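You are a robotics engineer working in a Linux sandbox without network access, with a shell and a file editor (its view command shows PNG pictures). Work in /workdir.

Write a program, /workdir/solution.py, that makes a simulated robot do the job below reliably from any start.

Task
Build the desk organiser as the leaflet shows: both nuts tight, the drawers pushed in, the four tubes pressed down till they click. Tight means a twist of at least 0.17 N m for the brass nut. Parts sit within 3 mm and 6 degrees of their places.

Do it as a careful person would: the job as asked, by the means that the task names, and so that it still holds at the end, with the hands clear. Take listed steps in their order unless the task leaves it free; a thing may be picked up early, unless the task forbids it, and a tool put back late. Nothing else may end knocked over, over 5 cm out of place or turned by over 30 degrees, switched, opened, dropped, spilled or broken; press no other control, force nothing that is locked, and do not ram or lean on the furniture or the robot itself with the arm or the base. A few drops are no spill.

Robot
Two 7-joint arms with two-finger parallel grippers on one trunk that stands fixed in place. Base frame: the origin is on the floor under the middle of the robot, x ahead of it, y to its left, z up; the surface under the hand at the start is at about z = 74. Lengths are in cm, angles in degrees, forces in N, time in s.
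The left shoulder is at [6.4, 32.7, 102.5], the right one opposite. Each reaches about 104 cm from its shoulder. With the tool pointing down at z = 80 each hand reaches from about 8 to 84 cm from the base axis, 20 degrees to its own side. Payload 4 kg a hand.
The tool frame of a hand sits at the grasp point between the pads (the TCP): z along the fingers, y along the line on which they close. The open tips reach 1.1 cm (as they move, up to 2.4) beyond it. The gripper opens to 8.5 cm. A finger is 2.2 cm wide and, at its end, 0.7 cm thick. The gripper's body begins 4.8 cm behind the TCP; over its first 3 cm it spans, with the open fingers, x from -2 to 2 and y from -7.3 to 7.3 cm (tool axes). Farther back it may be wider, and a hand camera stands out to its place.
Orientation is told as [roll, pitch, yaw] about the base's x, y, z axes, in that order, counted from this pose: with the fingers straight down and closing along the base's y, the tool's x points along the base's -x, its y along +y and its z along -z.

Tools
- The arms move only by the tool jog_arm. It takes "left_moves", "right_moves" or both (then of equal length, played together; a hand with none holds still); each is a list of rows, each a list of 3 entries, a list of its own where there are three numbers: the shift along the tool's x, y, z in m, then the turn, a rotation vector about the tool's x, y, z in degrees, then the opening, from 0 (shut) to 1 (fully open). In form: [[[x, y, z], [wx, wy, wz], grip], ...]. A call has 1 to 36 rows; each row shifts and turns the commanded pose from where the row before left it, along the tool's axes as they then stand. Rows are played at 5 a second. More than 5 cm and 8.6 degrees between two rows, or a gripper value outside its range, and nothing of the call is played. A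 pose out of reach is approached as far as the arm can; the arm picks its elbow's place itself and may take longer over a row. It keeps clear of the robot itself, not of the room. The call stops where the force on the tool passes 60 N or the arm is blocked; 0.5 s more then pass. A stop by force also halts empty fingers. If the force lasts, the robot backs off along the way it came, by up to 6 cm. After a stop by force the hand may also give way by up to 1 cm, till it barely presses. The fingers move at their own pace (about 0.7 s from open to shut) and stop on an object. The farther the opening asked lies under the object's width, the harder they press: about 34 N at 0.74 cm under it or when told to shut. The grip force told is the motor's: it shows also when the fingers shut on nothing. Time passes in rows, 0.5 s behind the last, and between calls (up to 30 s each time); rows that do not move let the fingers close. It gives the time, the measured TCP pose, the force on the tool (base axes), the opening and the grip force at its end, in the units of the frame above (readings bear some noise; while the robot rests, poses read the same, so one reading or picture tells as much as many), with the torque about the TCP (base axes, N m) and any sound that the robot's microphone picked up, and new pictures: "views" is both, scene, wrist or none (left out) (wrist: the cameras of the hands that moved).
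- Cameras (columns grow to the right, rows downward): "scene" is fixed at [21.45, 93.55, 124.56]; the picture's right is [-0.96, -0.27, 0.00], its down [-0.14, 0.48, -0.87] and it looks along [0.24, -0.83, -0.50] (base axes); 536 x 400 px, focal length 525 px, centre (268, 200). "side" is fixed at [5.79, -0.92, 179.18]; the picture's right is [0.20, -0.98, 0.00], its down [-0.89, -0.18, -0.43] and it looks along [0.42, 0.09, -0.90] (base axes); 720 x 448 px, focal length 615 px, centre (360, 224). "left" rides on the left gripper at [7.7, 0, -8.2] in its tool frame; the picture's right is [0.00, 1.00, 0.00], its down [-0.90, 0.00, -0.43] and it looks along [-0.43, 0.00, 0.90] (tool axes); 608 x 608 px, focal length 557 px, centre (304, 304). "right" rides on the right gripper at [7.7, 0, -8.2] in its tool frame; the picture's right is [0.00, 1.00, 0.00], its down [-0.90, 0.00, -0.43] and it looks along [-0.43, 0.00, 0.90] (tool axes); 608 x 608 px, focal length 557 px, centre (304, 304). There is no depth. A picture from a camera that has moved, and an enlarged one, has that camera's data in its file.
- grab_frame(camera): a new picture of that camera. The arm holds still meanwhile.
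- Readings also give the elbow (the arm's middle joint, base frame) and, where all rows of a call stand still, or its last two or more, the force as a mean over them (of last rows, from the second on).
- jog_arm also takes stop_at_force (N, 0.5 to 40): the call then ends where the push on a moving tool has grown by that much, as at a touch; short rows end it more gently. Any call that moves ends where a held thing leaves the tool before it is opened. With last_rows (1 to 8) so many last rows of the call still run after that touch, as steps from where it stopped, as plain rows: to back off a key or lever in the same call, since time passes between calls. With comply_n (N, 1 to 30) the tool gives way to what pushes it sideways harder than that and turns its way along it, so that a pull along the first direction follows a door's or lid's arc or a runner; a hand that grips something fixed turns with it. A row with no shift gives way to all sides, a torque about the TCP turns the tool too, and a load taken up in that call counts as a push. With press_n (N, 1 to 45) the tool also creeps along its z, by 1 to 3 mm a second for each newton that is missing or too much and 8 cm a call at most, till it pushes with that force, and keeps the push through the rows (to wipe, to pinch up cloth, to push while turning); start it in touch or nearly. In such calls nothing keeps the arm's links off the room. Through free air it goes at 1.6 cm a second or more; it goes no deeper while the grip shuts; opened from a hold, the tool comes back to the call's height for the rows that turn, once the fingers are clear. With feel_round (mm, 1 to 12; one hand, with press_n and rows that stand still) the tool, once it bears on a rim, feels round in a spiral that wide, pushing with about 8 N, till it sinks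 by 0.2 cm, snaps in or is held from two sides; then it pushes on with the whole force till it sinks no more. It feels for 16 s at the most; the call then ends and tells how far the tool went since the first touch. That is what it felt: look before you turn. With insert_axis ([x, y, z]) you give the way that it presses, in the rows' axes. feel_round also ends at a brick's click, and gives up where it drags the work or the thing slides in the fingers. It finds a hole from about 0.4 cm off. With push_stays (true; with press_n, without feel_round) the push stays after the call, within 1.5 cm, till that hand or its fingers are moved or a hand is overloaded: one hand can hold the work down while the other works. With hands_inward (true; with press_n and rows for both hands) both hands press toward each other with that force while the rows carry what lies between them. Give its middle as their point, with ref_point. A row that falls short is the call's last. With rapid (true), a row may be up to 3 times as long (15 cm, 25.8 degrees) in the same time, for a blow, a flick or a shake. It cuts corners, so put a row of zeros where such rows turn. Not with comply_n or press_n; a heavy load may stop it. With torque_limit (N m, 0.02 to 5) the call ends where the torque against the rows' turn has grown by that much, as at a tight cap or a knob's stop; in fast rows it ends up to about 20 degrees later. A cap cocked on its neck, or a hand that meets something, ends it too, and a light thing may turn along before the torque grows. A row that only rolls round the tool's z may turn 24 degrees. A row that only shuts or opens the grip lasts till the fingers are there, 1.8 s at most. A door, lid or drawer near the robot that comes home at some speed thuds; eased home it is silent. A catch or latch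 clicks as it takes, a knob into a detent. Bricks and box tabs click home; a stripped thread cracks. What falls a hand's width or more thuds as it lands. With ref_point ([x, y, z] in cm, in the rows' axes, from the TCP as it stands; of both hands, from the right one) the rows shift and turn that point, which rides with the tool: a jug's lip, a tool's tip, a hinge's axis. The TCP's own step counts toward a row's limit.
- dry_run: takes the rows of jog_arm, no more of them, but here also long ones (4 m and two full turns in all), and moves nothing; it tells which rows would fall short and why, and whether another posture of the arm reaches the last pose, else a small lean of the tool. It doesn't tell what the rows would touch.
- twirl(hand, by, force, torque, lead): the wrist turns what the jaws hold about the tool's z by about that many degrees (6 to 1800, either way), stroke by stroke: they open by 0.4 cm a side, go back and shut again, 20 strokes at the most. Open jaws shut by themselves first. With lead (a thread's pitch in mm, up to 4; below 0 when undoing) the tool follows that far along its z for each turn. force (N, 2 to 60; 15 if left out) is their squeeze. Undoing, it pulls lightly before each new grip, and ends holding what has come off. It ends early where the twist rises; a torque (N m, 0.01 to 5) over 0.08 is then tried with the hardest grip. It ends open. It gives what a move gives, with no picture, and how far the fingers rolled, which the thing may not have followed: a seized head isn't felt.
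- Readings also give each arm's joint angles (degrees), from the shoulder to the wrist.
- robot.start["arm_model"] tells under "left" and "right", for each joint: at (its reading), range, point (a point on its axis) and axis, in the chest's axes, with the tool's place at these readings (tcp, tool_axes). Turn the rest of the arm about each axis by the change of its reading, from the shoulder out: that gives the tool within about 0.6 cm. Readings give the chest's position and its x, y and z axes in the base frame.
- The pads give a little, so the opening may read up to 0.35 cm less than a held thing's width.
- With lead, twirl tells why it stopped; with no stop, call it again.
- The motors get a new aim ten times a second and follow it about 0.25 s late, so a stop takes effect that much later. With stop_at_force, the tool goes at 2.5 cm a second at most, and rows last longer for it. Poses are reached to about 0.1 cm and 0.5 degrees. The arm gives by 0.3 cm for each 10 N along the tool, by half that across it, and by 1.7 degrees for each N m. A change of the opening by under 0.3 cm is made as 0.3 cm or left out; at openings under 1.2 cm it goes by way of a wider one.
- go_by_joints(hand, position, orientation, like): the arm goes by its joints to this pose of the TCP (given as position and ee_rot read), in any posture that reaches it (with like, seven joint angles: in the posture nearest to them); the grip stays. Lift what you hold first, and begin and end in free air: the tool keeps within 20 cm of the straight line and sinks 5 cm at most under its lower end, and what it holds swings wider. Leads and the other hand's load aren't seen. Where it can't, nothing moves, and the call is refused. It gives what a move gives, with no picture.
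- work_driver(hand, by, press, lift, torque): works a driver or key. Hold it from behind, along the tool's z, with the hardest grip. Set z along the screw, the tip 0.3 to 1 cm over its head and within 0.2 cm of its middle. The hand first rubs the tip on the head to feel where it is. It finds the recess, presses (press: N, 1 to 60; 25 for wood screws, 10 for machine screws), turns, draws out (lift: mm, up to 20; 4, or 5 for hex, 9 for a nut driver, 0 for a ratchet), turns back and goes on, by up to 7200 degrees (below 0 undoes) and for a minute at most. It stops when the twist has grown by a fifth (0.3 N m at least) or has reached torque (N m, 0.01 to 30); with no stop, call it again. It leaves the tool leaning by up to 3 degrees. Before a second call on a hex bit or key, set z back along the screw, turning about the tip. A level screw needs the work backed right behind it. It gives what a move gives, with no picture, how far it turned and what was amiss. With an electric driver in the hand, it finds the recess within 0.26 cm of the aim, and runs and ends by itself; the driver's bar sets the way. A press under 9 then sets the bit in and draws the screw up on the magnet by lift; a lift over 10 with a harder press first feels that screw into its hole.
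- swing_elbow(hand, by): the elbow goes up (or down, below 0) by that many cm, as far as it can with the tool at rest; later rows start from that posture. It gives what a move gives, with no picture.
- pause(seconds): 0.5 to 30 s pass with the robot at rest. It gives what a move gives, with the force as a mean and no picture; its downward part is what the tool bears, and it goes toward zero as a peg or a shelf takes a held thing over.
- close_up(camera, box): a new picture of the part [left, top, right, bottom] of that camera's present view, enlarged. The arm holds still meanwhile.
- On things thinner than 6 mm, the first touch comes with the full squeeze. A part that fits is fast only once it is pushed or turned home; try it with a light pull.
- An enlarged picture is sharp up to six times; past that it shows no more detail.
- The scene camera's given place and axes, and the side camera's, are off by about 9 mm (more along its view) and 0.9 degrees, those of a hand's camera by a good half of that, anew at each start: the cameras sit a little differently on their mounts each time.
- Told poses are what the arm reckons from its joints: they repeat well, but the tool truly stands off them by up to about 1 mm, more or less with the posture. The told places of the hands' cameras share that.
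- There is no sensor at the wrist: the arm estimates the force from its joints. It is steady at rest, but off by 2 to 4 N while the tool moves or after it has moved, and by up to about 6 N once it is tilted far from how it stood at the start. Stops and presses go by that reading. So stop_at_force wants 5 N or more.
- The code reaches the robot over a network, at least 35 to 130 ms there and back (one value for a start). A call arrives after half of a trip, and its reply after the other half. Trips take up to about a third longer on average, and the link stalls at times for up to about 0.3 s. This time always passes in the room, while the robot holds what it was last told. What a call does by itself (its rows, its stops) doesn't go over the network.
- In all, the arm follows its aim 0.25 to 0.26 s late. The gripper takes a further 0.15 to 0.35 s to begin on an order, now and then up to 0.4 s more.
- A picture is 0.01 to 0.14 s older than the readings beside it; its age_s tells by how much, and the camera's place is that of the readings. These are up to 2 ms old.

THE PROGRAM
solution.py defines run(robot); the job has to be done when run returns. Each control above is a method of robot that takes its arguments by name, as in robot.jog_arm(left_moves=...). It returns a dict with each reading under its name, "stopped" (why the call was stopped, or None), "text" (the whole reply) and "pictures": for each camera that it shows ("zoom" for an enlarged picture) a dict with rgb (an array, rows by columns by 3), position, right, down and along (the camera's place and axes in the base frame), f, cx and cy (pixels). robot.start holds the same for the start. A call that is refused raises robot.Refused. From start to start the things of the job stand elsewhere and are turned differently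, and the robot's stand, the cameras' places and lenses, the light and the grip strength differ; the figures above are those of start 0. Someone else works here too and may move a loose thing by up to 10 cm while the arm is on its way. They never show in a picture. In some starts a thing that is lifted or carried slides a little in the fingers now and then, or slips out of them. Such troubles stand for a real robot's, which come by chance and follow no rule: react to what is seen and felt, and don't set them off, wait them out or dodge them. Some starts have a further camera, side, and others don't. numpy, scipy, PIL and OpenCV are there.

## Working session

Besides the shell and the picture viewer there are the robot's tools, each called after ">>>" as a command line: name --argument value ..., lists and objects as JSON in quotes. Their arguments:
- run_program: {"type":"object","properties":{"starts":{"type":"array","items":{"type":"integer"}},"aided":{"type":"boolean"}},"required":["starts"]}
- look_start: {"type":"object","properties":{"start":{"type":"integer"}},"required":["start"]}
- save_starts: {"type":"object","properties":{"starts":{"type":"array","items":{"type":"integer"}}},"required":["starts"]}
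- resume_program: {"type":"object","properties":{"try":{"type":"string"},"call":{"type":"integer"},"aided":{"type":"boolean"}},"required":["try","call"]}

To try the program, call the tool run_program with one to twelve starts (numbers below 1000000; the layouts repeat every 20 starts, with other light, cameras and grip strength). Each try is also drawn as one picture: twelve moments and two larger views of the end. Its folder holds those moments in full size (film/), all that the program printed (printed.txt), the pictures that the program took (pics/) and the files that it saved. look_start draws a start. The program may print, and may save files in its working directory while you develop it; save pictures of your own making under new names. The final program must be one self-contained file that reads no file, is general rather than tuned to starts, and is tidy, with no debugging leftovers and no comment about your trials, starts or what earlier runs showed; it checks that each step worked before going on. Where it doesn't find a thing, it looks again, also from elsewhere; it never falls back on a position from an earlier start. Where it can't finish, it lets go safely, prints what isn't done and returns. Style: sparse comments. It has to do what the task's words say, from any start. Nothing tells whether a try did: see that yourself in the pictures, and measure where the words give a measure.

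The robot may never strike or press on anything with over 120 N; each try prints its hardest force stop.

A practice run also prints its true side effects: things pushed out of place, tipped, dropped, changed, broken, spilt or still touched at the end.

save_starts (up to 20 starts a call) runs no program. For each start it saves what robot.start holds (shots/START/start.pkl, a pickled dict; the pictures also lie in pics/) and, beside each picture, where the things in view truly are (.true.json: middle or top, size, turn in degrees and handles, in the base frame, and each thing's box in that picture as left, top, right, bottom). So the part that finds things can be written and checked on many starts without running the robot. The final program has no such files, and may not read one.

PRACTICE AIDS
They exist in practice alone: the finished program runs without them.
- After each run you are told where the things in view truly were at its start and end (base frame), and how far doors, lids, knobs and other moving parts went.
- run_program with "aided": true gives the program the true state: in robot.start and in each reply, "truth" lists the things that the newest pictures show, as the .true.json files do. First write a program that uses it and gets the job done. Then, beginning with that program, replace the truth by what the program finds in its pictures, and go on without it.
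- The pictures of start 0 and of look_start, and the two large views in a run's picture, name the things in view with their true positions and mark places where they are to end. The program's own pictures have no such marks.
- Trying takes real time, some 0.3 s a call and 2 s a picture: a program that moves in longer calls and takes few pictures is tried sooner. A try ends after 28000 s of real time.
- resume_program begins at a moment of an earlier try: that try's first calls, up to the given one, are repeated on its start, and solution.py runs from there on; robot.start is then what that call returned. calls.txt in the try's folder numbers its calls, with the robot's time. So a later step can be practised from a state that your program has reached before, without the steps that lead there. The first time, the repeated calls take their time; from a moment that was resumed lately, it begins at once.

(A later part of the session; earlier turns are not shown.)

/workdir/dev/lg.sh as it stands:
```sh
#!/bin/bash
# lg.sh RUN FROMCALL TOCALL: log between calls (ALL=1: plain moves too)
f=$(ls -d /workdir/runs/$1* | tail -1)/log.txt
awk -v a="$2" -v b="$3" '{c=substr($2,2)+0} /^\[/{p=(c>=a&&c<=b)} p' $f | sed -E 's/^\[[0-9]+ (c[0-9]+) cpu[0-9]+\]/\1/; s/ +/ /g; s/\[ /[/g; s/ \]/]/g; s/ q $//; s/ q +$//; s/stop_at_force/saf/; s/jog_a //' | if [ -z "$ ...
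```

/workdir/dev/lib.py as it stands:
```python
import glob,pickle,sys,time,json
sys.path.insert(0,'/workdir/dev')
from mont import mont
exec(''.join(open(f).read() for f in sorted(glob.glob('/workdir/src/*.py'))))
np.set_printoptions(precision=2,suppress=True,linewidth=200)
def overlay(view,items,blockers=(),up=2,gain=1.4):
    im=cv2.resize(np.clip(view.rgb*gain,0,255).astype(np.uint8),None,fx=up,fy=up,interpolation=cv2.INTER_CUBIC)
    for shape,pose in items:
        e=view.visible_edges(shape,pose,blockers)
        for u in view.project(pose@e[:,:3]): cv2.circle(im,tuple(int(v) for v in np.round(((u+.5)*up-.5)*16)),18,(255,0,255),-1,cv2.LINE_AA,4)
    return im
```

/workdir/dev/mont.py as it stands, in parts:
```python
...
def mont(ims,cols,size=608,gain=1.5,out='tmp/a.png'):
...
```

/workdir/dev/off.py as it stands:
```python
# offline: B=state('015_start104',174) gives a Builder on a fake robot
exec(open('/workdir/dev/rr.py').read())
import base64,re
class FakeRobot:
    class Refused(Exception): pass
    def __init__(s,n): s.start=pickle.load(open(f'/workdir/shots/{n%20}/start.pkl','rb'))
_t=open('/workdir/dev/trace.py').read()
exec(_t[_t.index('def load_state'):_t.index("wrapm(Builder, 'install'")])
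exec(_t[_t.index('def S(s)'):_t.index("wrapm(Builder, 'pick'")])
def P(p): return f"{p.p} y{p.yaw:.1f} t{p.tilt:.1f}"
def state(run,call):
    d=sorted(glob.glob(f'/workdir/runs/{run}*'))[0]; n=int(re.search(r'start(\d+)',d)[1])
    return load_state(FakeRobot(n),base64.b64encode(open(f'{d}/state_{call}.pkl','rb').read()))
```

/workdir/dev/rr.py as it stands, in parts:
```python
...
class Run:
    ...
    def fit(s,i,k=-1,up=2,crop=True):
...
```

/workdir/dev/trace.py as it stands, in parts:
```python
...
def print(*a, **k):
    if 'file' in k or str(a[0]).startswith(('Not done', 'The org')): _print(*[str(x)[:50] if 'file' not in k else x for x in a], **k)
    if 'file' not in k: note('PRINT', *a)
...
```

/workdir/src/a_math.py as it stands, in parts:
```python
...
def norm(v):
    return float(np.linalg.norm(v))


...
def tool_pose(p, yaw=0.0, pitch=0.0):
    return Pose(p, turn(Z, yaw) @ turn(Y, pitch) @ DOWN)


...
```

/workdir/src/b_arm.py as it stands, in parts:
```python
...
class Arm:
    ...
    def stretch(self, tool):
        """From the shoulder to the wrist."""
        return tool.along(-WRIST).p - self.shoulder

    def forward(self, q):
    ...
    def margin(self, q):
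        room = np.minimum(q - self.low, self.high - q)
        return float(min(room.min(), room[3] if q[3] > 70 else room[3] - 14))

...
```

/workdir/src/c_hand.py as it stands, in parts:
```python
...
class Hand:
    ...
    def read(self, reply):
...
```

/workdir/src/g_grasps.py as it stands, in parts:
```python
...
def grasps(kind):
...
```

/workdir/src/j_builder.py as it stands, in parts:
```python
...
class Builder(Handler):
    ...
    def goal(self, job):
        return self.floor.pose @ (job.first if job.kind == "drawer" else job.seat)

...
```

```bash
cd /workdir && W=210 dev/lg.sh 020_start118 292 345 | cut -c1-210; W=210 ALL=1 dev/lg.sh 020_start118 480 503
```

```text
c292 === JOB left drawer
c292 PICK drawer right tool [56.68 -26.63 79.56] yaw -96 tilt 0 pt [-2.4 4.33 2.5] w 0.4 cost 0.50
c298 FIT 83 refit drawer [50] [52.11 -28.48 75.3] y-96.1 t0.0 q0.77 s0.78 c0.96 n428 d[-0.05 -0.03 -0.05 -0.03 -0.43 -0.07]
c298 FIT 84 find drawer [50] [52.13 -28.46 75.37] y-96.1 t0.2 q0.85 s0.86 c0.96 n426 
c300 FIT 85 refit drawer [50, 51] [52.13 -28.49 75.3] y-96.1 t0.1 q0.78 s0.79 c0.94 n744 d[0.01 0.02 0. -0.03 -0.03 -0.02]
c300 FIT 86 find drawer [51] [52.13 -28.48 75.36] y-96.1 t0.2 q0.85 s0.86 c0.93 n316 
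c302 ! r 6 {'saf': 8} [56.73 -26.57 79.54] [-0.1 0. -95.8] F [0.8 -0.3 0.2] w 2.05 0.1
c304 PLACE right tool [59.07 5.27 79.5] yaw 0 tilt 0 pt [-2.4 4.33 2.5] w 0.4 cost 0.05
c306 ! r 21 [55.31 -14.88 93.65] [0. -0.1 -60.8] F [0.7 -0.5 -0.9] w 0.0 31.9 q [-5 43 -48 78 -148 -73 -105] ['heard: thud', 'stopped in row 8 (right hand): the held thing left the tool; the commanded pose is n
c306 PRINT left drawer: the drawer slipped out of the fingers
c307 ! pause l 0 {'seconds': 0.5} [26.05 56.12 106.01] [0. 0.1 -12.7] F [0.8 1.9 -0.1] w 3.73 0.0 q [-116 33 -104 102 -148 -87 20] 
c308 ! pause r 0 {'seconds': 0.5} [55.29 -14.88 93.64] [0. 0. -60.9] F [-0.3 -0.3 0.4] w 0.0 31.1 q [-5 43 -48 78 -148 -72 -105] 
c316 FIT 87 find drawer [52, 53] [52.25 -23.86 75.41] y101.9 t0.4 q0.80 s0.89 c0.81 n797 
c316 PICK drawer right tool [48.5 -27.08 79.61] yaw 102 tilt 0 pt [-2.4 4.33 2.5] w 0.4 cost 0.54
c320 FIT 88 refit drawer [54] [52.25 -23.79 75.37] y101.9 t0.4 q0.50 s0.86 c0.53 n423 d[0.07 -0.01 -0.04 -0.31 -0.44 -0.]
c322 FIT 89 refit drawer [54, 55] [52.24 -23.8 75.37] y102.0 t0.5 q0.47 s0.86 c0.50 n738 d[-0.01 0. -0. -0.07 -0.13 0.06]
c324 ! r 6 {'saf': 8} [48.47 -27.07 79.57] [-0.4 0. 101.9] F [0.5 0.1 0.8] w 2.05 0.1
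c326 PLACE right tool [59.07 5.27 79.5] yaw 0 tilt 0 pt [-2.4 4.33 2.5] w 0.4 cost 0.05
c332 FIT 90 held drawer [56] [54.95 0.93 80.37] y0.3 t0.3 q0.40 s0.88 c0.41 n272 d[-0.01 0.01 -0.01 -0.05 -0.13 0.1]
c332 in tool [0.02 0.01 1.78] [0.05 -0.33 -0.1] [0.88, 0.88, 0.65, 0.64, 0.68]
c332 FIT 91 base organiser [56] [66.6 -4.03 74.02] y0.0 t0.0 q0.82 s0.89 c0.84 n435 d[0.02 0.02 0.02 0. -0.02 -0.06]
c332 goal [59.13 5.28 79.6]
c334 FIT 92 held drawer [57] [55.83 0.89 75.91] y0.0 t0.2 q0.35 s0.84 c0.38 n226 d[0.03 -0. -0.01 0.05 -0.03 0.02]
c334 in tool [-0. 0. 1.78] [0. -0.36 -0.11] [0.84, 0.85, 0.76, 0.71, 0.78]
c334 FIT 93 base organiser [57] [66.62 -4.04 74.02] y-0.2 t0.0 q0.81 s0.88 c0.83 n376 d[0.02 -0. 0. -0. -0. -0.17]
c334 goal [59.15 5.31 79.61]
c338 FIT 94 held drawer [58] [56.08 1. 75.42] y-0.1 t0.3 q0.35 s0.85 c0.37 n220 d[-0.05 0.01 -0.04 0.2 0.01 0.07]
c338 in tool [0.05 0. 1.81] [-0.2 -0.35 -0.19] [0.85, 0.83, 0.73, 0.68, 0.75]
c338 FIT 95 base organiser [58] [66.62 -4.03 74.03] y-0.2 t0.0 q0.76 s0.86 c0.81 n359 d[-0. 0. 0. 0. 0. -0.01]
c338 goal [59.2 5.32 79.63]
c343 ! r 7 {'saf': 8} [55.81 5.33 79.7] [-0.4 0.5 -0.4] F [-1.4 -0.9 -1.1] w 0.4 39.1
c344 FIT 96 base organiser [59] [66.62 -4.03 74.02] y-0.2 t0.0 q0.68 s0.83 c0.75 n311 d[0. 0.01 -0. 0.01 0. 0.01]
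c345 ! r 12 {'saf': 8} [59.22 5.36 79.76] [-0.4 0.5 -0.4] F [-0.1 -1.4 -1.] w 0.4 39.4 q [20 69 -50 50 -133 -77 -57] 
c480 r 2 [68.39 -24.82 86.78] [-0.1 -15. 15.] F [-1.3 -0.8 0.8] w 4.0 0.1
c481 look 89 right [68.39 -24.82 86.78] y-164.9 t164.9
c481 FIT 136 refit blue [88, 89] [69.48 -24.61 75.32] y-165.0 t0.0 q0.98 s0.99 c0.96 n351 d[0.01 0. 0.01 0.01 -0.01 -0.]
c482 r 1 [68.51 -24.88 86.38] [-0.1 -15. 15.] F [-0.6 -0.4 -0.1] w 4.0 0.1
c483 ! r 6 {'saf': 8} [69.19 -24.66 83.92] [-0.1 -15. 15.] F [-1. -0.6 0.5] w 4.0 0.1
c484 r 1 [69.17 -24.66 83.92] [-0.1 -15. 15.] F [-1.2 -0.5 1.] w 3.0 43.4
c485 r 3 [69.14 -24.68 85.47] [-0.1 -15.1 15.] F [0.3 -0.9 -0.5] w 3.0 43.0
c485 PLACE right tool [69.11 -1.29 88.97] yaw 45 tilt 15 pt [0. 0. 7.2] w 2.95 cost 0.39
c487 r 13 [69.07 -1.23 91.93] [0.1 -15.1 45.] F [-0.6 -0.3 0.9] w 3.0 42.8 q [5 62 -61 52 -129 -72 -4] 
c488 look 90 right [69.07 -1.23 91.93] y-135.0 t164.8
c488 FIT 137 held blue [90] [69.3 -1.02 83.35] y-135.0 t0.1 q0.93 s0.95 c0.90 n144 d[0.01 0.02 0.02 0.18 -0.01 -0.03]
c488 in tool [0.07 0. 1.41] [0.09 0.09 -0.02] [0.95, 0.94, 0.83, 0.71, 0.67]
c488 FIT 138 base organiser [90] [66.72 -4.1 74.04] y-0.0 t0.0 q0.89 s0.91 c0.95 n208 d[0.06 -0.06 0.01 0.01 -0.01 0.02]
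c488 goal [69.21 -1.32 89.02]
c489 r 2 [69.28 -1.32 91.09] [0.1 -15.1 44.9] F [-1.6 -0.7 1.4] w 3.0 42.8
c490 r 3 [69.24 -1.28 90.27] [0.2 -15.1 44.9] F [-1.5 -0.7 1.6] w 3.0 42.1
c491 ! r 8 {'saf': 14} [69.2 -1.3 89.13] [0.2 -15.1 44.9] F [-1.2 -0.3 4.2] w 3.0 43.1
c492 r 1 [69.2 -1.31 89.18] [0.2 -15.1 44.9] F [-0.3 -0.1 -0.4] w 3.0 43.1
c493 ! r 10 {'saf': 30} [69.22 -1.22 89.1] [0. -15.5 45.] F [-1.8 -1.9 16.2] w 3.0 42.7 q [4 63 -60 55 -128 -68 -5] 
c494 r 1 [69.19 -1.32 89.15] [0.1 -15.3 44.9] F [1.7 0.2 0.1] w 3.0 42.9
c495 r 1 [69.19 -1.31 89.18] [0.1 -15.3 44.9] F [0.3 0. 1.1] w 3.95 0.0
c496 r 3 [67.96 -2.54 95.49] [0.1 -15.3 44.9] F [-0.2 0.3 0.] w 3.95 0.0
c497 look 91 right [67.96 -2.54 95.49] y-135.0 t164.6
c497 FIT 139 base organiser [91] [66.72 -4.1 74.01] y-0.1 t0.0 q0.94 s0.96 c0.96 n276 d[-0. 0. -0.03 -0.02 -0. -0.04]
c497 FIT 140 fit blue [91] [69.43 -1.06 80.49] y-0.1 t0.2 q0.88 s0.98 c0.83 n150 d[0.02 0.04 0.08 -0.01 -0.23 0.]
c497 off blue tube [0.02 0.04 0.08] [-0.01 -0.23 0.]
c497 PRINT blue tube: no hand reaches the blue tube
c498 ! pause l 0 {'seconds': 0.5} [26.07 56.04 106.15] [-0.2 0.1 -60.3] F [0.4 0.7 0.2] w 3.95 0.0 q [-105 49 -117 102 -137 -102 48] 
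c499 ! pause r 0 {'seconds': 0.5} [67.96 -2.53 95.51] [0.1 -15.2 44.9] F [0.1 0.3 -0.1] w 3.95 0.1 q [3 58 -62 53 -130 -75 -3] 
c500 r 3 [66.72 -3.76 101.82] [0.1 -15.3 44.9] F [-0.8 -0.2 1.] w 3.95 0.1
c500 PRINT blue tube: no hand reaches the blue tube
c501 ! pause l 0 {'seconds': 0.5} [26.06 56.05 106.15] [-0.2 0.1 -60.3] F [0.4 0.7 0.3] w 3.95 0.1 q [-105 49 -117 102 -137 -102 48] 
c502 ! pause r 0 {'seconds': 0.5} [66.74 -3.73 101.8] [0.1 -15.2 44.9] F [-1. 0. 0.9] w 3.95 0.0 q [3 54 -64 50 -133 -81 -1] 
c502 PRINT blue tube: no hand reaches the blue tube
c503 ! pause l 0 {'seconds': 0.5} [26.06 56.04 106.15] [-0.2 0.1 -60.3] F [0.3 0.7 0.3] w 3.95 0.2 q [-105 49 -117 102 -137 -102 48] 
```

```bash
cd /workdir && python - <<'E'
exec(open('dev/rr.py').read())
R=Run('020_start118')
n=[i for i,f in enumerate(R.t['fits']) if 85<=i<=92]
mont([R.fit(i,-1,crop=False) for i in (86,87,88,89,90,92)]+[R.fit(87,0,crop=False),R.fit(103,-1,crop=False)],4,460)
E
```

```text
(no output)
```

View /workdir/tmp/a.png

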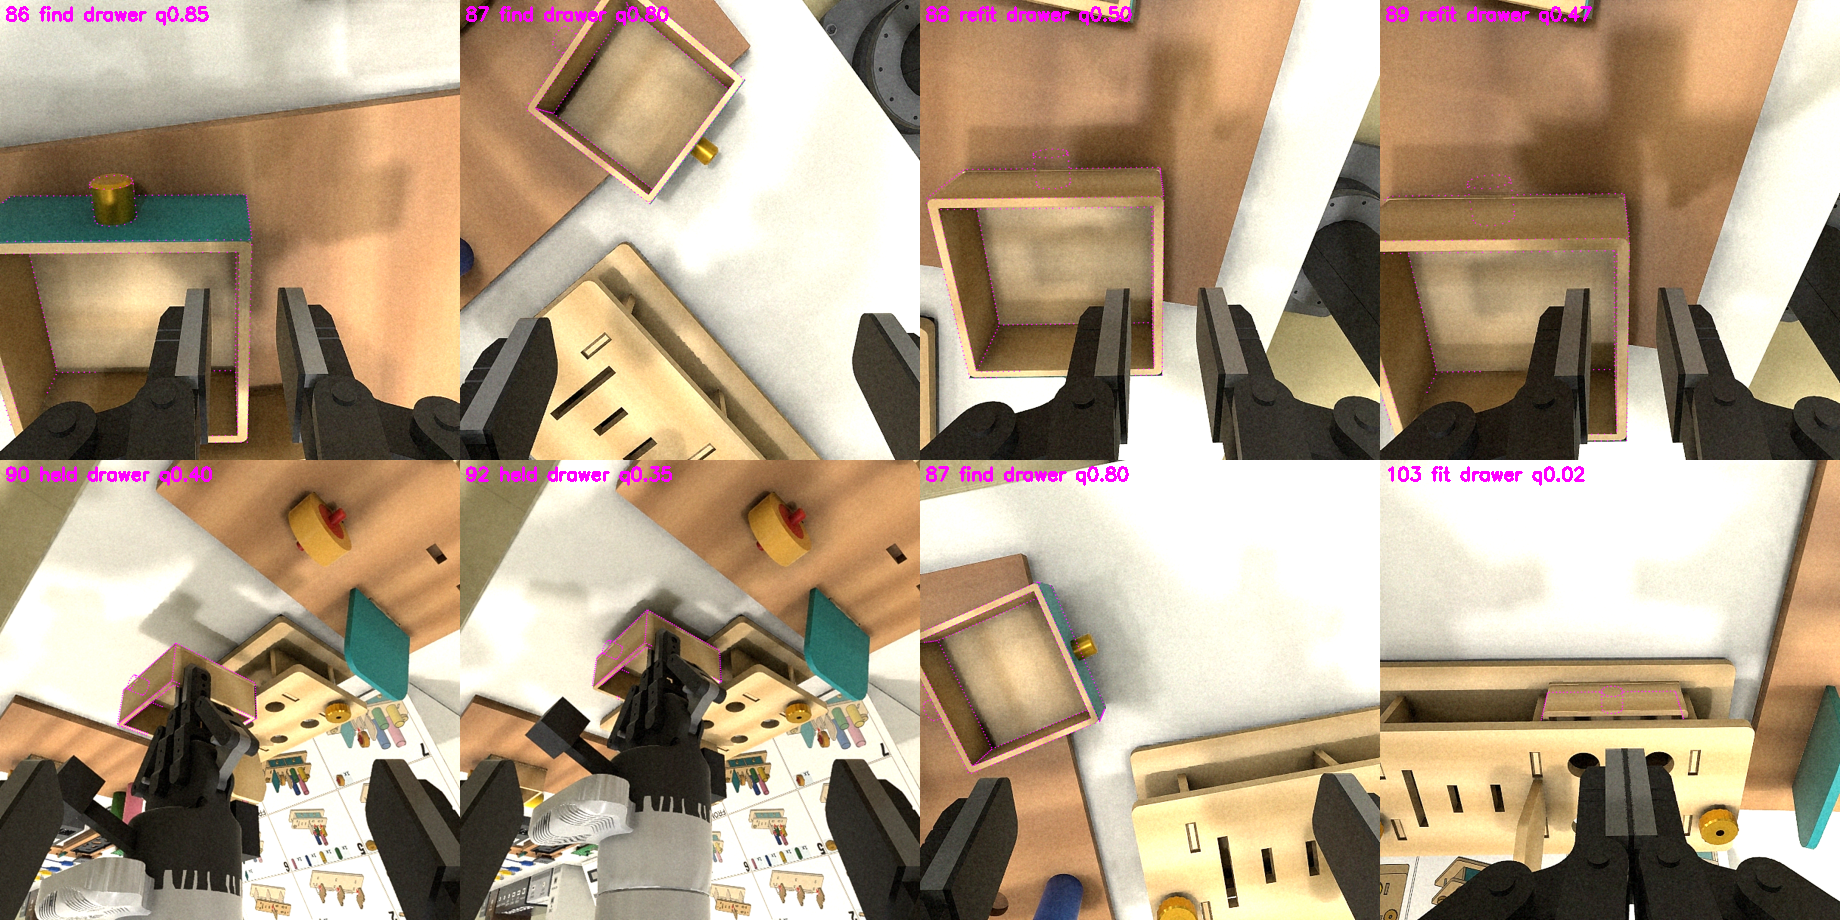

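```bash
cd /workdir && cat > tmp/t4.py <<'E'
exec(open('dev/off.py').read())
B=state('020_start128',201); h=B.left; a=h.arm
print(a.low,a.high)
for q4 in (0,5,10,15,20,22,25,28,30,35,40):
    q=h.q.copy(); q[3]=q4; q[5]=60; print(q4,round(norm(a.stretch(a.forward(q)[0])),2),round(a.margin(np.r_[0,30,0,q4,0,60,0]),1),end=' | ')
job=[j for j in B.jobs if j.name=='right nut'][0]
print(); print(P(B.floor.pose),[norm(x.arm.stretch(tool_pose(B.goal(job)@grasps('nut')[2].tool.p))) for x in B.hands])
E
python tmp/t4.py; grep -h "joint 4" runs/0{1,2}*/log.txt | cut -c1-330 | head -8; W=200 ALL=1 dev/lg.sh 020_start114 366 392; W=200 ALL=1 dev/lg.sh 020_start115 134 152
```

```text
[-175. -126. -175.    2. -175. -117. -175.] [175. 126. 175. 145. 175. 117. 175.]
0 73.5 -16.0 | 5 73.45 -11.0 | 10 73.27 -6.0 | 15 72.94 -1.0 | 20 72.49 4.0 | 22 72.26 6.0 | 25 71.89 9.0 | 28 71.47 12.0 | 30 71.17 14.0 | 35 70.31 19.0 | 40 69.32 24.0 | 
[67.3  12.49 74.05] y1.0 t0.0 [72.29049660807293, 72.93400784216892]
[1348 c556 cpu122]    ! jog_a l 22  [ 63.82 -19.94  94.41] [  0.1 -15.3 -45.2] F [ 2.8 -0.1 -0.8] w 2.96 37.8 q [ 43  72  33   2 147 -92   3] ['left hand out of reach, approached as far as the arm can: row 4 (row 4: joint 4 at its end (1 is at the shoulder); short by 2.7 cm and 0.0 degrees)']
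c366 r 2 [57.03 14.51 88.21] [-0.1 -1.1 -46.3] F [2.1 -0.4 -2.6] w 2.96 34.3
c368 l 11 [50.09 30.66 104.78] [0. -20. -66.] F [0.6 0.2 -1.2] w 8.53 0.0 q [-59 40 -87 91 -152 -71 39] 
c369 look 71 left [50.09 30.66 104.78] y114.0 t159.9
c369 FIT 115 base organiser [71] [59.71 11.37 73.99] y-1.3 t0.0 q0.89 s0.89 c0.95 n695 d[-0.14 -0.01 -0.06 -0.02 0.01 -0.13]
c369 FIT 116 SLID green [71] [57.23 14.25 82.46] y133.7 t0.6 q0.87 s0.90 c0.91 n93 d[-0.17 0.04 0.1 -0.02 0.75 -0.]
c369 in tool [-0.25 -0.04 1.55] [-0.16 0.49 0.01] [0.83, 0.9, 0.64, 0.52, 0.63]
c370 r 3 [56.96 14.65 87.45] [-0.2 -0.6 -46.2] F [3.5 -1. -2.1] w 2.96 33.9
c371 r 3 [57.01 14.65 87.48] [-0.1 -0.6 -46.1] F [3.5 0. -1.1] w 2.96 33.9
c372 ! r 8 {'saf': 14} [57.07 14.66 86.86] [0. -0.5 -46.1] F [0.7 -2.7 8.9] w 2.96 33.9
c373 r 1 [57.01 14.61 86.85] [-0.1 -0.6 -46.1] F [2.9 0.2 -0.9] w 2.96 33.9
c373 WIGGLE 0.15 0.47
c374 r 26 [57.01 14.65 86.82] [-0.2 -0.4 -46.3] F [0.3 -0.5 5.] w 2.96 34.5 q [48 66 22 27 -19 88 96] 
c375 ! r 3 {'saf': 14} [57.01 14.65 86.82] [-0.1 -0.4 -46.3] F [-1. -2.3 11.3] w 2.96 33.9
c376 r 1 [57. 14.66 86.83] [-0.3 -0.4 -46.3] F [1.4 1.1 0.2] w 2.96 33.9
c376 WIGGLE 0.25 0.47
c377 r 26 [57.05 14.62 86.82] [0.1 -0.4 -46.4] F [0.8 0. 4.7] w 2.96 33.9 q [48 66 21 28 -19 88 96] 
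c378 ! r 3 {'saf': 14} [57.05 14.63 86.82] [0. -0.4 -46.4] F [-0.5 -1.7 9.8] w 2.96 34.2
c379 r 1 [57. 14.61 86.82] [-0.2 -0.5 -46.4] F [2. 0.9 -0.4] w 2.96 33.2
c379 WIGGLE 0.35 0.47
c380 r 26 [57.17 14.49 86.2] [-0.1 -1. -46.5] F [4.3 -1. -2.5] w 2.96 33.6 q [48 66 20 28 -18 87 96] 
c381 ! r 3 {'saf': 14} [57.17 14.47 86.15] [-0.1 -0.9 -46.1] F [3.3 -0.7 1.5] w 2.96 33.8
c382 ! r 10 {'saf': 30} [57.21 14.45 86.01] [0.2 -0.7 -46.] F [-1.2 -7. 17.9] w 2.96 33.6 q [47 66 20 29 -18 86 96] ['heard: snap']
c383 r 1 [57.22 14.45 86.01] [0.1 -0.7 -46.] F [2.7 -2.4 -1.4] w 2.96 33.3
c384 r 1 [57. 14.61 86.02] [0.1 -0.7 -46.] F [3.6 -0.1 -1.8] w 3.97 0.1
c385 r 3 [57.01 14.7 92.45] [0.9 -0.4 -46.] F [2.3 -0.6 -1.] w 3.97 0.0
c386 look 72 right [57.01 14.7 92.45] y133.9 t179.0
c386 FIT 117 base organiser [72] [59.86 11.44 74.05] y-1.2 t0.0 q0.95 s0.96 c0.94 n559 d[0.01 0.06 0.01 0.01 0.01 -0.02]
c386 FIT 118 fit green [72] [57.22 14.48 80.45] y-1.2 t0.1 q0.91 s0.97 c0.87 n151 d[0. -0.01 -0.01 -0.02 -0.05 -0.]
c386 off green tube [0. -0.01 -0.01] [-0.02 -0.05 -0.]
c386 === JOB yellow tube
c386 PICK yellow left tool [63.88 -13.73 80.87] yaw -75 tilt 15 pt [0. 0. 4.2] w 2.95 cost 0.91
c387 l 1 [50.11 30.72 104.75] [0. -20. -65.9] F [-0.4 0.1 0.1] w 3.97 0.1
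c389 r 21 [25.93 -56.04 105.83] [0.1 -0.1 -46.3] F [3.1 0.3 -1.8] w 3.97 0.1 q [33 -8 76 106 8 76 175] 
c391 l 15 [63.41 -12.08 87.13] [0. -14.4 -74.9] F [0. -2.1 0.9] w 3.97 0.1 q [19 68 -58 42 -134 -73 22] 
c392 look 73 left [63.41 -12.08 87.13] y105.0 t165.5
c392 FIT 119 refit yellow [73] [63.95 -14.18 75.31] y105.0 t0.0 q0.93 s0.99 c0.87 n126 d[-0.13 0.04 -0.02 -0.06 0.4 0.]
c134 look 28 left [45.06 1.05 84.27] y-179.9 t179.8
c134 FIT 39 refit deck [27, 28] [45.05 1.05 74.01] y0.1 t0.0 q0.92 s0.92 c0.98 n952 d[-0.01 -0.02 -0. 0.02 -0.02 0.01]
c135 l 1 [45.09 1.06 83.88] [-0.2 0.1 0.1] F [-1.2 -0.5 0.3] w 2.99 0.0
c136 ! l 6 {'saf': 8} [45.06 1.04 81.33] [-0.2 0.1 0.1] F [0. 0. -0.7] w 2.99 0.1
c137 l 1 [45.06 1.04 81.31] [-0.2 -0.2 0.1] F [-0.7 0.1 -0.1] w 0.6 30.4
c138 l 3 [45.04 1.04 82.83] [-0.2 -0.2 0.2] F [-1.3 1.1 -2.2] w 0.6 29.8
c138 PLACE left tool [62.74 1.76 86.8] yaw 3 tilt 0 pt [0. 0. 5.6] w 0.6 cost 0.00
c140 l 9 [66.71 2. 92.86] [0. -0.3 2.7] F [-0.2 0.8 -2.1] w 0.6 29.5 q [20 64 -36 28 32 93 142] 
c141 look 29 left [66.71 2. 92.86] y-177.3 t179.5
c141 FIT 40 held deck [29] [66.7 2.02 85.57] y2.7 t0.3 q0.97 s0.98 c0.97 n328 d[-0.02 0.02 0.02 0.14 -0.07 0.]
c141 in tool [0.05 0. 1.69] [-0.07 0.24 0.03] [0.98, 0.98, 0.98, 0.4, 0.53]
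c141 FIT 41 base organiser [29] [62.76 1.75 73.99] y2.8 t0.1 q0.93 s0.95 c0.98 n292 d[0.02 -0. -0.01 0.08 0.01 0.07]
c141 goal [62.8 1.74 86.78]
c142 l 3 [62.81 1.78 89.85] [0. -0.3 2.7] F [-1.1 -1.3 -1.5] w 0.6 30.0
c144 r 15 [55.96 -14.95 98.25] [0.1 -30.1 67.9] F [-1.4 0.5 1.1] w 8.53 0.0 q [3 24 -2 96 -34 50 -97] 
c145 look 30 right [55.96 -14.95 98.25] y-112.1 t149.7
c145 FIT 42 base organiser [30] [62.72 1.75 74.] y2.7 t0.0 q0.86 s0.87 c0.97 n428 d[-0.04 -0. 0. -0.05 -0. -0.12]
c145 FIT 43 held deck [30] [62.77 1.76 82.53] y3.3 t0.3 q0.98 s0.99 c0.98 n563 d[-0.01 -0.02 -0.04 0.21 -0.15 0.62]
c145 in tool [0.07 -0.04 1.72] [-0.28 0.09 -0.59] [0.99, 0.99, 0.99, 0.44, 0.99]
c146 l 3 [62.8 1.82 89.02] [0. -0.3 2.3] F [-0.5 0.2 -2.3] w 0.6 29.9
c147 l 3 [62.79 1.76 89.05] [-0.5 -0.1 2.4] F [0.6 -0.4 -1.3] w 0.6 30.4
c148 l 3 [62.89 1.81 89.05] [-0.2 -0.1 2.3] F [-0.4 -0.6 -1.8] w 0.6 29.7
c149 l 3 [62.79 1.79 88.98] [-0.2 -0.1 2.4] F [-0.5 -0.9 -1.2] w 0.6 30.4
c150 l 3 [62.81 1.78 88.99] [-0.2 -0.1 2.3] F [-0.9 -1.3 -1.7] w 0.6 30.5
c151 ! l 13 {'saf': 14} [62.81 1.53 87.22] [0.8 -0.4 2.3] F [-1.4 -3.1 8.6] w 0.65 30.3 q [17 60 -36 49 32 79 134] 
c152 l 1 [62.81 1.7 87.4] [0.4 -0.2 2.3] F [0. -2.2 2.1] w 0.6 30.1
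c152 WIGGLE 0.15 0.4
```

```bash
cd /workdir && W=200 ALL=1 dev/lg.sh 020_start115 152 166; W=200 ALL=1 dev/lg.sh 020_start114 358 366;  W=200 dev/lg.sh 020_start115 120 127; W=200 dev/lg.sh 020_start114 431 437; python - <<'E'
exec(open('dev/rr.py').read())
R=Run('020_start115'); Q=Run('020_start114')
mont([R.fit(43,-1,crop=False),R.fit(95,-1,crop=False),R.fit(145,-1,crop=False),R.fit(174,-1,crop=False),Q.fit(113),Q.fit(116)],3,600)
E
```

```text
c152 l 1 [62.81 1.7 87.4] [0.4 -0.2 2.3] F [0. -2.2 2.1] w 0.6 30.1
c152 WIGGLE 0.15 0.4
c153 l 26 [62.8 1.64 87.24] [0.8 -0.2 2.2] F [-2.1 -3.3 5.4] w 0.65 30.4 q [17 60 -36 49 32 79 134] 
c154 ! l 2 {'saf': 14} [62.79 1.63 87.22] [0.9 -0.2 2.2] F [-3. -2.8 9.] w 0.65 30.5
c155 l 1 [62.78 1.76 87.4] [0.4 -0.2 2.2] F [1. -2.5 1.] w 0.6 30.5
c155 WIGGLE 0.25 0.4
c156 l 26 [62.77 1.66 87.21] [0.9 -0.2 2.1] F [-2.6 -1.8 5.2] w 0.65 30.4 q [17 60 -36 49 32 79 134] 
c157 ! l 2 {'saf': 14} [62.77 1.66 87.2] [0.9 -0.2 2.2] F [-3.3 -1.3 9.] w 0.65 30.4
c158 l 1 [62.79 1.77 87.37] [0.4 -0.1 2.2] F [-1.8 -0.9 2.] w 0.6 30.0
c158 WIGGLE 0.35 0.38
c159 l 26 [62.84 1.79 86.78] [-0.1 -0.2 2.2] F [0. 0. 1.5] w 0.6 29.8 q [16 60 -36 50 31 78 134] 
c160 ! l 2 {'saf': 14} [62.87 1.82 86.77] [-0.1 -0.2 2.3] F [-0.1 1.2 4.4] w 0.6 30.2
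c161 l 1 [62.87 1.82 86.77] [-0.1 -0.2 2.3] F [0.3 0.7 1.8] w 2.99 0.1
c162 l 3 [62.77 1.78 93.05] [-0.1 -0.1 2.3] F [-1.8 0.6 0.2] w 2.99 0.0
c163 look 31 left [62.77 1.78 93.05] y-177.7 t179.6
c163 FIT 44 base organiser [31] [62.82 1.81 73.98] y2.3 t0.0 q0.96 s0.97 c0.98 n655 d[0.07 0.05 -0.02 -0.06 -0.03 -0.48]
c163 FIT 45 fit deck [31] [62.82 1.81 79.47] y2.3 t0.1 q0.99 s1.00 c0.98 n507 d[-0. -0. -0. -0.01 -0.03 -0.01]
c163 off deck [-0. -0. -0.] [-0.01 -0.03 -0.01]
c163 === JOB left nut
c163 PICK nut left tool [43.95 32.82 77.86] yaw -0 tilt 0 pt [0. 0. 0.9] w 2.45 cost 1.58
c164 l 1 [62.79 1.81 93.09] [-0.1 -0.2 2.3] F [-0.7 -0.1 -0.1] w 3.8 0.1
c166 r 15 [25.95 -56.02 105.98] [0.2 -0.1 67.7] F [1.5 1.9 0.7] w 8.53 0.1 q [-26 -1 24 105 0 76 -63] 
c358 look 69 right [64.26 -25.34 83.85] y134.8 t179.8
c358 FIT 112 refit green [68, 69] [64.25 -25.39 75.31] y135.0 t0.0 q0.80 s0.96 c0.76 n301 d[-0.01 -0. 0. -0.02 0. -0.]
c359 r 1 [64.21 -25.36 83.53] [-0.1 0.2 -45.1] F [2.8 -0.2 -1.1] w 3.99 0.1
c360 ! r 6 {'saf': 8} [64.27 -25.39 80.91] [0.3 -0.2 -45.] F [2.5 -0.5 -1.1] w 3.99 0.0
c361 r 1 [64.26 -25.39 80.94] [0.3 -0.2 -45.] F [2.3 -0.5 -0.4] w 2.96 34.0
c362 r 3 [64.22 -25.37 82.44] [0.4 -0.3 -45.1] F [2.4 0.5 -3.6] w 2.96 33.7
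c362 PLACE right tool [57.18 14.4 85.99] yaw -46 tilt 0 pt [0. 0. 4.2] w 2.95 cost 1.51
c364 r 16 [57.06 14.37 88.91] [-0.1 -0.3 -46.1] F [3.3 0.4 -1.9] w 2.96 33.5 q [47 65 20 26 -18 90 96] 
c365 look 70 right [57.06 14.37 88.91] y133.8 t179.7
c365 FIT 113 SLID green [70] [57.12 14.32 83.06] y133.8 t0.9 q0.91 s0.95 c0.88 n123 d[-0.08 -0.02 -0.22 -0.17 -1.01 -0.11]
c365 in tool [-0.14 0.01 1.65] [-0.14 1.25 0.] [0.88, 0.91, 0.76, 0.72, 0.95]
c365 FIT 114 base organiser [70] [59.85 11.38 74.05] y-1.2 t0.0 q0.94 s0.95 c0.97 n389 d[0.04 0.04 0.04 0.02 -0.04 0.14]
c365 goal [57.09 14.55 86.29]
c366 r 2 [57.03 14.51 88.21] [-0.1 -1.1 -46.3] F [2.1 -0.4 -2.6] w 2.96 34.3
c120 FIT 33 base organiser [24] [62.74 1.75 74.01] y2.7 t0.0 q0.93 s0.94 c0.98 n429 d[0. 0.03 -0.01 -0.01 -0.02 0.09]
c120 FIT 34 fit wall [24] [62.27 11.74 75.3] y2.8 t0.2 q0.94 s0.96 c0.95 n214 d[0.01 -0. -0.01 -0.02 -0.16 0.01]
c120 off left wall [0.01 -0. -0.01] [-0.02 -0.16 0.01]
c120 === JOB deck
c120 PICK deck left tool [45. 1.02 81.27] yaw 0 tilt 0 pt [0. 0. 5.6] w 0.6 cost 0.00
c124 FIT 35 refit deck [25] [45.03 1.03 74.] y0.1 t0.0 q0.91 s0.92 c0.98 n529 d[0.03 0.01 0.02 -0. -0.01 0.03]
c126 FIT 36 refit deck [25, 26] [45.03 1.02 74.] y0.1 t0.0 q0.76 s0.76 c0.98 n948 d[-0. -0. 0. 0. 0. -0.01]
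c126 FIT 37 find deck [26] [45.06 1.03 74.08] y0.1 t0.1 q0.90 s0.91 c0.98 n418 
c126 PRINT deck: the deck lies otherwise than it seemed
c127 ! pause l 0 {'seconds': 0.5} [45.05 0.94 84.3] [0.1 0. 0.] F [1.6 0.2 0.4] w 2.99 0.1 q [17 45 -38 90 32 56 115] 
c431 FIT 129 base organiser [80] [59.82 11.4 74.01] y-1.4 t0.1 q0.94 s0.96 c0.96 n324 d[-0. -0.02 0.01 -0.01 -0. -0.01]
c431 FIT 130 fit blue [80] [62.64 14.36 80.37] y-1.4 t0.1 q0.87 s0.99 c0.81 n147 d[0.05 0.03 -0.03 0.06 -0.08 0.]
c431 off blue tube [0.05 0.03 -0.03] [0.06 -0.08 0.]
c431 === JOB pink tube
c431 PICK pink left tool [63.83 -19.44 83.85] yaw -45 tilt 15 pt [0. 0. 7.2] w 2.95 cost 1.67
c434 FIT 131 refit pink [81] [64.07 -19.74 75.31] y135.0 t0.0 q0.97 s0.99 c0.96 n176 d[-0.05 0.05 -0.01 0.06 0.2 -0.]
c436 FIT 132 refit pink [81, 82] [64.07 -19.75 75.31] y135.0 t0.0 q0.74 s0.75 c0.96 n351 d[-0. 0.01 -0. 0.04 0.01 -0.]
c436 FIT 133 find pink [82] [64.12 -19.82 75.21] y-0.0 t0.4 q0.96 s0.98 c0.96 n159 
c436 PRINT pink tube: the pink lies otherwise than it seemed
c437 ! pause l 0 {'seconds': 0.5} [63.31 -18.91 86.78] [-0.1 -14.9 -44.8] F [-0.2 -1.4 0.4] w 3.97 0.0 q [33 70 -44 30 -137 -73 -9] 
```

View /workdir/tmp/a.png

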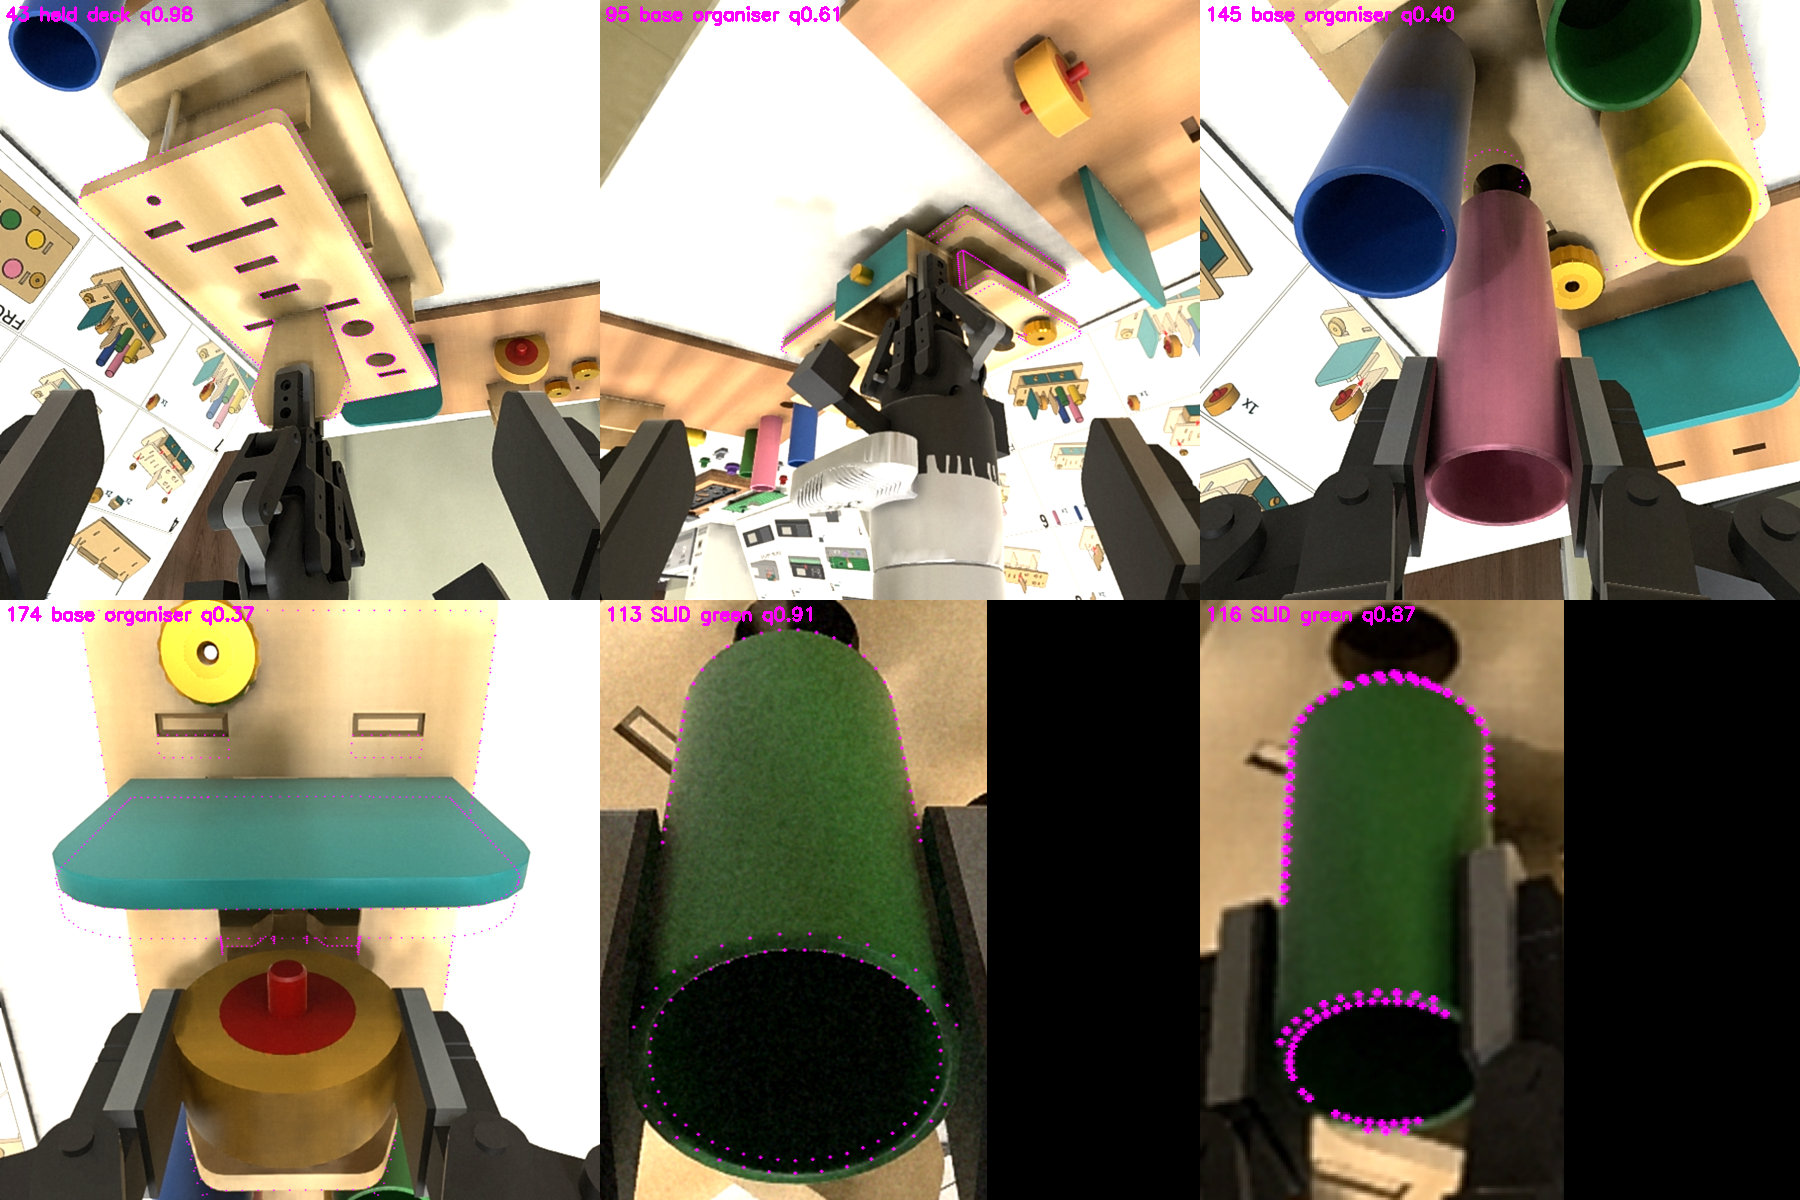

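```bash
cd /workdir && W=170 ALL=1 dev/lg.sh 020_start115 494 503 | grep -v "in tool";  W=170 ALL=1 dev/lg.sh 020_start115 584 596 | grep -v "in tool"; W=170 ALL=1 dev/lg.sh 020_start116 162 172| grep -v "in tool"
```

```text
c495 r 18 [65.04 9.17 91.7] [-0.1 -15. 62.2] F [0.2 1.6 0.8] w 2.91 30.5 q [15 70 -78 43 -114 -82 6] 
c496 look 90 right [65.04 9.17 91.7] y-117.8 t164.8
c496 FIT 142 held pink [90] [65.25 9.5 83.14] y-117.8 t0.3 q0.87 s0.89 c0.92 n145 d[-0.01 0.01 -0.03 0.13 0.11 0.01]
c496 FIT 143 base organiser [90] [62.8 1.8 73.99] y2.2 t0.0 q0.70 s0.74 c0.94 n80 d[-0.04 0.05 0. 0. 0. -0.05]
c496 FIT 144 base organiser [90] [62.8 1.8 73.99] y2.2 t0.0 q0.70 s0.74 c0.94 n80 d[-0.04 0.05 0. 0. 0. -0.05]
c496 FIT 145 base organiser [90] [62.83 1.2 73.99] y2.2 t0.0 q0.40 s0.49 c0.79 n70 d[-0.01 0.05 0. -0.03 0.01 -0.04]
c496 FIT 146 base organiser [90] [62.8 1.8 73.99] y2.2 t0.0 q0.71 s0.75 c0.94 n80 d[0.49 -0.07 0.01 0. 0. 2.92]
c496 FIT 147 base organiser [90] [62.78 2.38 73.99] y2.2 t0.0 q0.44 s0.50 c0.83 n94 d[-0.06 0.04 0. -0.02 0.01 -0.06]
c496 FIT 148 base organiser [90] [62.84 1.81 73.98] y2.1 t0.4 q0.86 s0.90 c0.95 n79 d[0.03 0.01 -0.01 0.08 -0.41 -0.04]
c496 goal [64.97 9.25 88.96]
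c497 r 2 [64.99 9.18 91.03] [-0.1 -15.1 62.2] F [0.7 1.6 0.9] w 2.91 31.3
c498 r 3 [64.96 9.28 90.22] [-0.2 -15.8 62.4] F [0.3 1.4 1.1] w 2.91 30.6
c499 r 3 [65.01 9.22 90.16] [-0.3 -15.3 62.2] F [0.5 1.2 0.4] w 2.91 30.4
c500 r 3 [64.97 9.27 90.14] [-0.3 -15.3 62.2] F [1.2 0.4 1.2] w 2.91 31.3
c501 ! r 8 {'saf': 14} [65. 9.24 89.03] [-0.3 -15.4 62.2] F [0.7 -0.6 7.1] w 2.91 31.2
c502 ! r 10 {'saf': 30} [65.01 9.24 88.92] [-0.3 -15.9 62.] F [-1.9 -2.4 21.7] w 2.91 30.9 q [13 72 -78 48 -111 -78 3] ['heard: snap']
c503 r 1 [65.01 9.25 88.92] [-0.3 -15.7 62.] F [1.9 1. 1.9] w 2.91 31.1
c584 l 15 [63.08 -2.43 88.53] [0.3 0.1 92.4] F [-0.8 -1.3 -0.6] w 4.81 30.2 q [26 60 -19 39 16 83 50] 
c585 look 106 left [63.08 -2.43 88.53] y-87.6 t179.8
c585 FIT 171 held reel [106] [63.08 -2.37 87.16] y2.5 t0.3 q0.66 s0.90 c0.68 n136 d[0.01 0. 0. -0.15 -0.12 0.1]
c585 FIT 172 base organiser [106] [62.9 1.83 74.] y2.2 t0.0 q0.74 s0.74 c0.94 n539 d[0.03 -0.01 0.01 0. 0.02 -0.07]
c585 FIT 173 base organiser [106] [62.9 1.83 74.] y2.2 t0.0 q0.74 s0.74 c0.94 n539 d[0.03 -0.01 0.01 0. 0.03 -0.07]
c585 FIT 174 base organiser [106] [62.87 2.43 74.] y2.2 t0.0 q0.37 s0.38 c0.93 n447 d[0.01 -0.01 0. 0. 0.01 -0.06]
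c585 FIT 175 base organiser [106] [63.1 2.01 73.99] y0.1 t0.0 q0.35 s0.35 c0.94 n487 d[-0.14 -0.02 -0.01 -0.01 0.02 0.79]
c585 FIT 176 base organiser [106] [62.92 1.26 74.] y2.2 t0.0 q0.35 s0.41 c0.79 n571 d[0.06 0.02 0. -0.01 0.02 -0.1]
c585 FIT 177 base organiser [106] [62.89 1.84 74.01] y2.2 t0.1 q0.75 s0.76 c0.94 n540 d[-0. 0.01 0.01 0.06 -0. 0.03]
c585 goal [63.06 -2.42 84.86]
c586 l 2 [63.01 -2.42 87.83] [-0.2 0.1 91.8] F [-1.2 -1.2 -0.6] w 4.81 31.0
c587 l 3 [63.04 -2.42 87.] [-0.2 0. 92.] F [-1.7 -0.4 0.4] w 4.81 30.4
c588 ! l 13 {'saf': 6} [63.1 -2.47 84.85] [-0.3 0.1 92.] F [-1.9 1.4 4.2] w 4.81 31.0 q [26 62 -18 43 17 77 49] 
c589 l 1 [63.09 -2.46 84.85] [-0.2 0. 92.] F [-0.6 0.8 0.] w 6.24 0.1
c590 l 3 [62.99 -2.45 91.02] [-0.1 0. 92.] F [-1.3 0.4 0.4] w 6.24 0.1
c591 look 107 left [62.99 -2.45 91.02] y-88.0 t179.8
c591 FIT 178 base organiser [107] [62.88 1.81 74.01] y2.3 t0.0 q0.82 s0.84 c0.88 n701 d[-0.02 -0.02 0.01 0.02 -0. 0.08]
c591 FIT 179 fit reel [107] [63.11 -2.44 83.54] y2.3 t0.4 q0.74 s0.94 c0.73 n119 d[0.06 -0.05 0.03 0.36 -0. -0.03]
c591 off reel [0.06 -0.05 0.03] [0.36 -0. -0.03]
c592 r 1 [26.17 -56.06 106.02] [0. -0.2 62.4] F [0.8 0.7 -0.2] w 8.53 0.0
c594 l 19 [25.98 55.93 106.] [-0.2 0. 92.] F [-0.2 -0.5 -0.3] w 6.24 0.1 q [-45 0 5 104 0 76 137] 
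c596 r 36 [51.54 -4.62 103.3] [-0.3 -0.1 -23.6] F [0.7 1.4 1.3] w 8.53 0.0 q [10 40 -47 63 28 88 106] 
c162 l 11 [58.77 7.99 85.8] [0. -0.3 5.7] F [0.2 0.3 0.7] w 2.44 43.1 q [9 51 -34 71 -152 -66 -50] 
c163 look 31 left [58.77 7.99 85.8] y-174.4 t179.7
c163 FIT 45 held nut [31] [58.73 7.99 83.27] y5.6 t0.3 q0.91 s0.94 c0.95 n117 d[-0.01 0. -0. 0.05 0.26 -0.08]
c163 FIT 46 base organiser [31] [57.86 -3.99 73.93] y5.6 t0.0 q0.91 s0.93 c0.97 n188 d[0.03 0.04 -0.12 -0. 0.02 0.06]
c163 goal [58.73 8.05 82.85]
c164 l 2 [58.72 8.08 84.87] [0. -0.2 5.7] F [0.4 0.8 0.9] w 2.44 42.9
c165 l 3 [58.82 8.04 84.2] [-0.2 -0.9 5.4] F [0.7 0.8 0.1] w 2.44 43.0
c166 l 3 [58.76 8.02 84.11] [0.1 -0.6 5.3] F [0. 0. 0.2] w 2.44 42.4
c167 ! l 8 {'saf': 6} [58.78 8.03 83.34] [0.1 -0.6 5.3] F [-0.8 0.5 0.7] w 2.44 43.0 q ['stopped in row 6 (left hand): FORCE']
c168 ! twirl l 0 {'by': 360, 'force': 20, 'torque': 0.06, 'lead': 0.8} [58.67 8.06 83.24] [0.5 0.6 -174.5] F [0. 0.4 1.3] w 3.59 0.0 q [-2 66 -67 73 -120 -77 113] ['finge
c169 l 1 [58.67 8.06 83.23] [0.5 0.6 -174.5] F [-0.1 0.5 1.3] w 3.59 0.0
c170 l 2 [58.66 8.08 86.73] [0.5 0.7 -174.5] F [0.4 1. 0.8] w 3.59 0.0
c171 look 32 left [58.66 8.08 86.73] y5.4 t179.3
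c171 FIT 47 base organiser [32] [57.88 -3.96 73.95] y5.5 t0.0 q0.78 s0.79 c0.96 n321 d[0.03 0.03 0.02 0. -0.02 -0.08]
c171 FIT 48 base organiser [32] [57.88 -3.96 73.95] y5.5 t0.0 q0.78 s0.79 c0.96 n321 d[0.03 0.03 0.02 0. -0.02 -0.08]
c171 FIT 49 base organiser [32] [58.76 -4.18 73.97] y9.5 t0.0 q0.44 s0.45 c0.93 n307 d[-0.04 0.05 0.04 0.02 -0.03 -0.58]
c171 FIT 50 base organiser [32] [57.51 -3.81 73.96] y3.4 t0.0 q0.43 s0.43 c0.94 n322 d[0.07 -0.08 0.03 0.02 -0.03 0.8]
c171 FIT 51 base organiser [32] [58.54 -3.62 73.96] y9.4 t0.0 q0.42 s0.43 c0.91 n338 d[-0.06 0.01 0.04 0.01 -0.03 -0.69]
c171 FIT 52 base organiser [32] [57.8 -3.98 73.91] y5.4 t0.4 q0.89 s0.90 c0.95 n320 d[-0.09 -0.01 -0.04 -0.07 0.4 -0.09]
c171 FIT 53 fit nut [32] [58.73 8.05 80.77] y5.4 t0.2 q0.81 s0.83 c0.95 n150 d[0. -0.02 0.14 -0.08 -0.45 -0.]
c171 off left nut [0. -0.02 0.49] [-0.08 -0.45 -0.]
```

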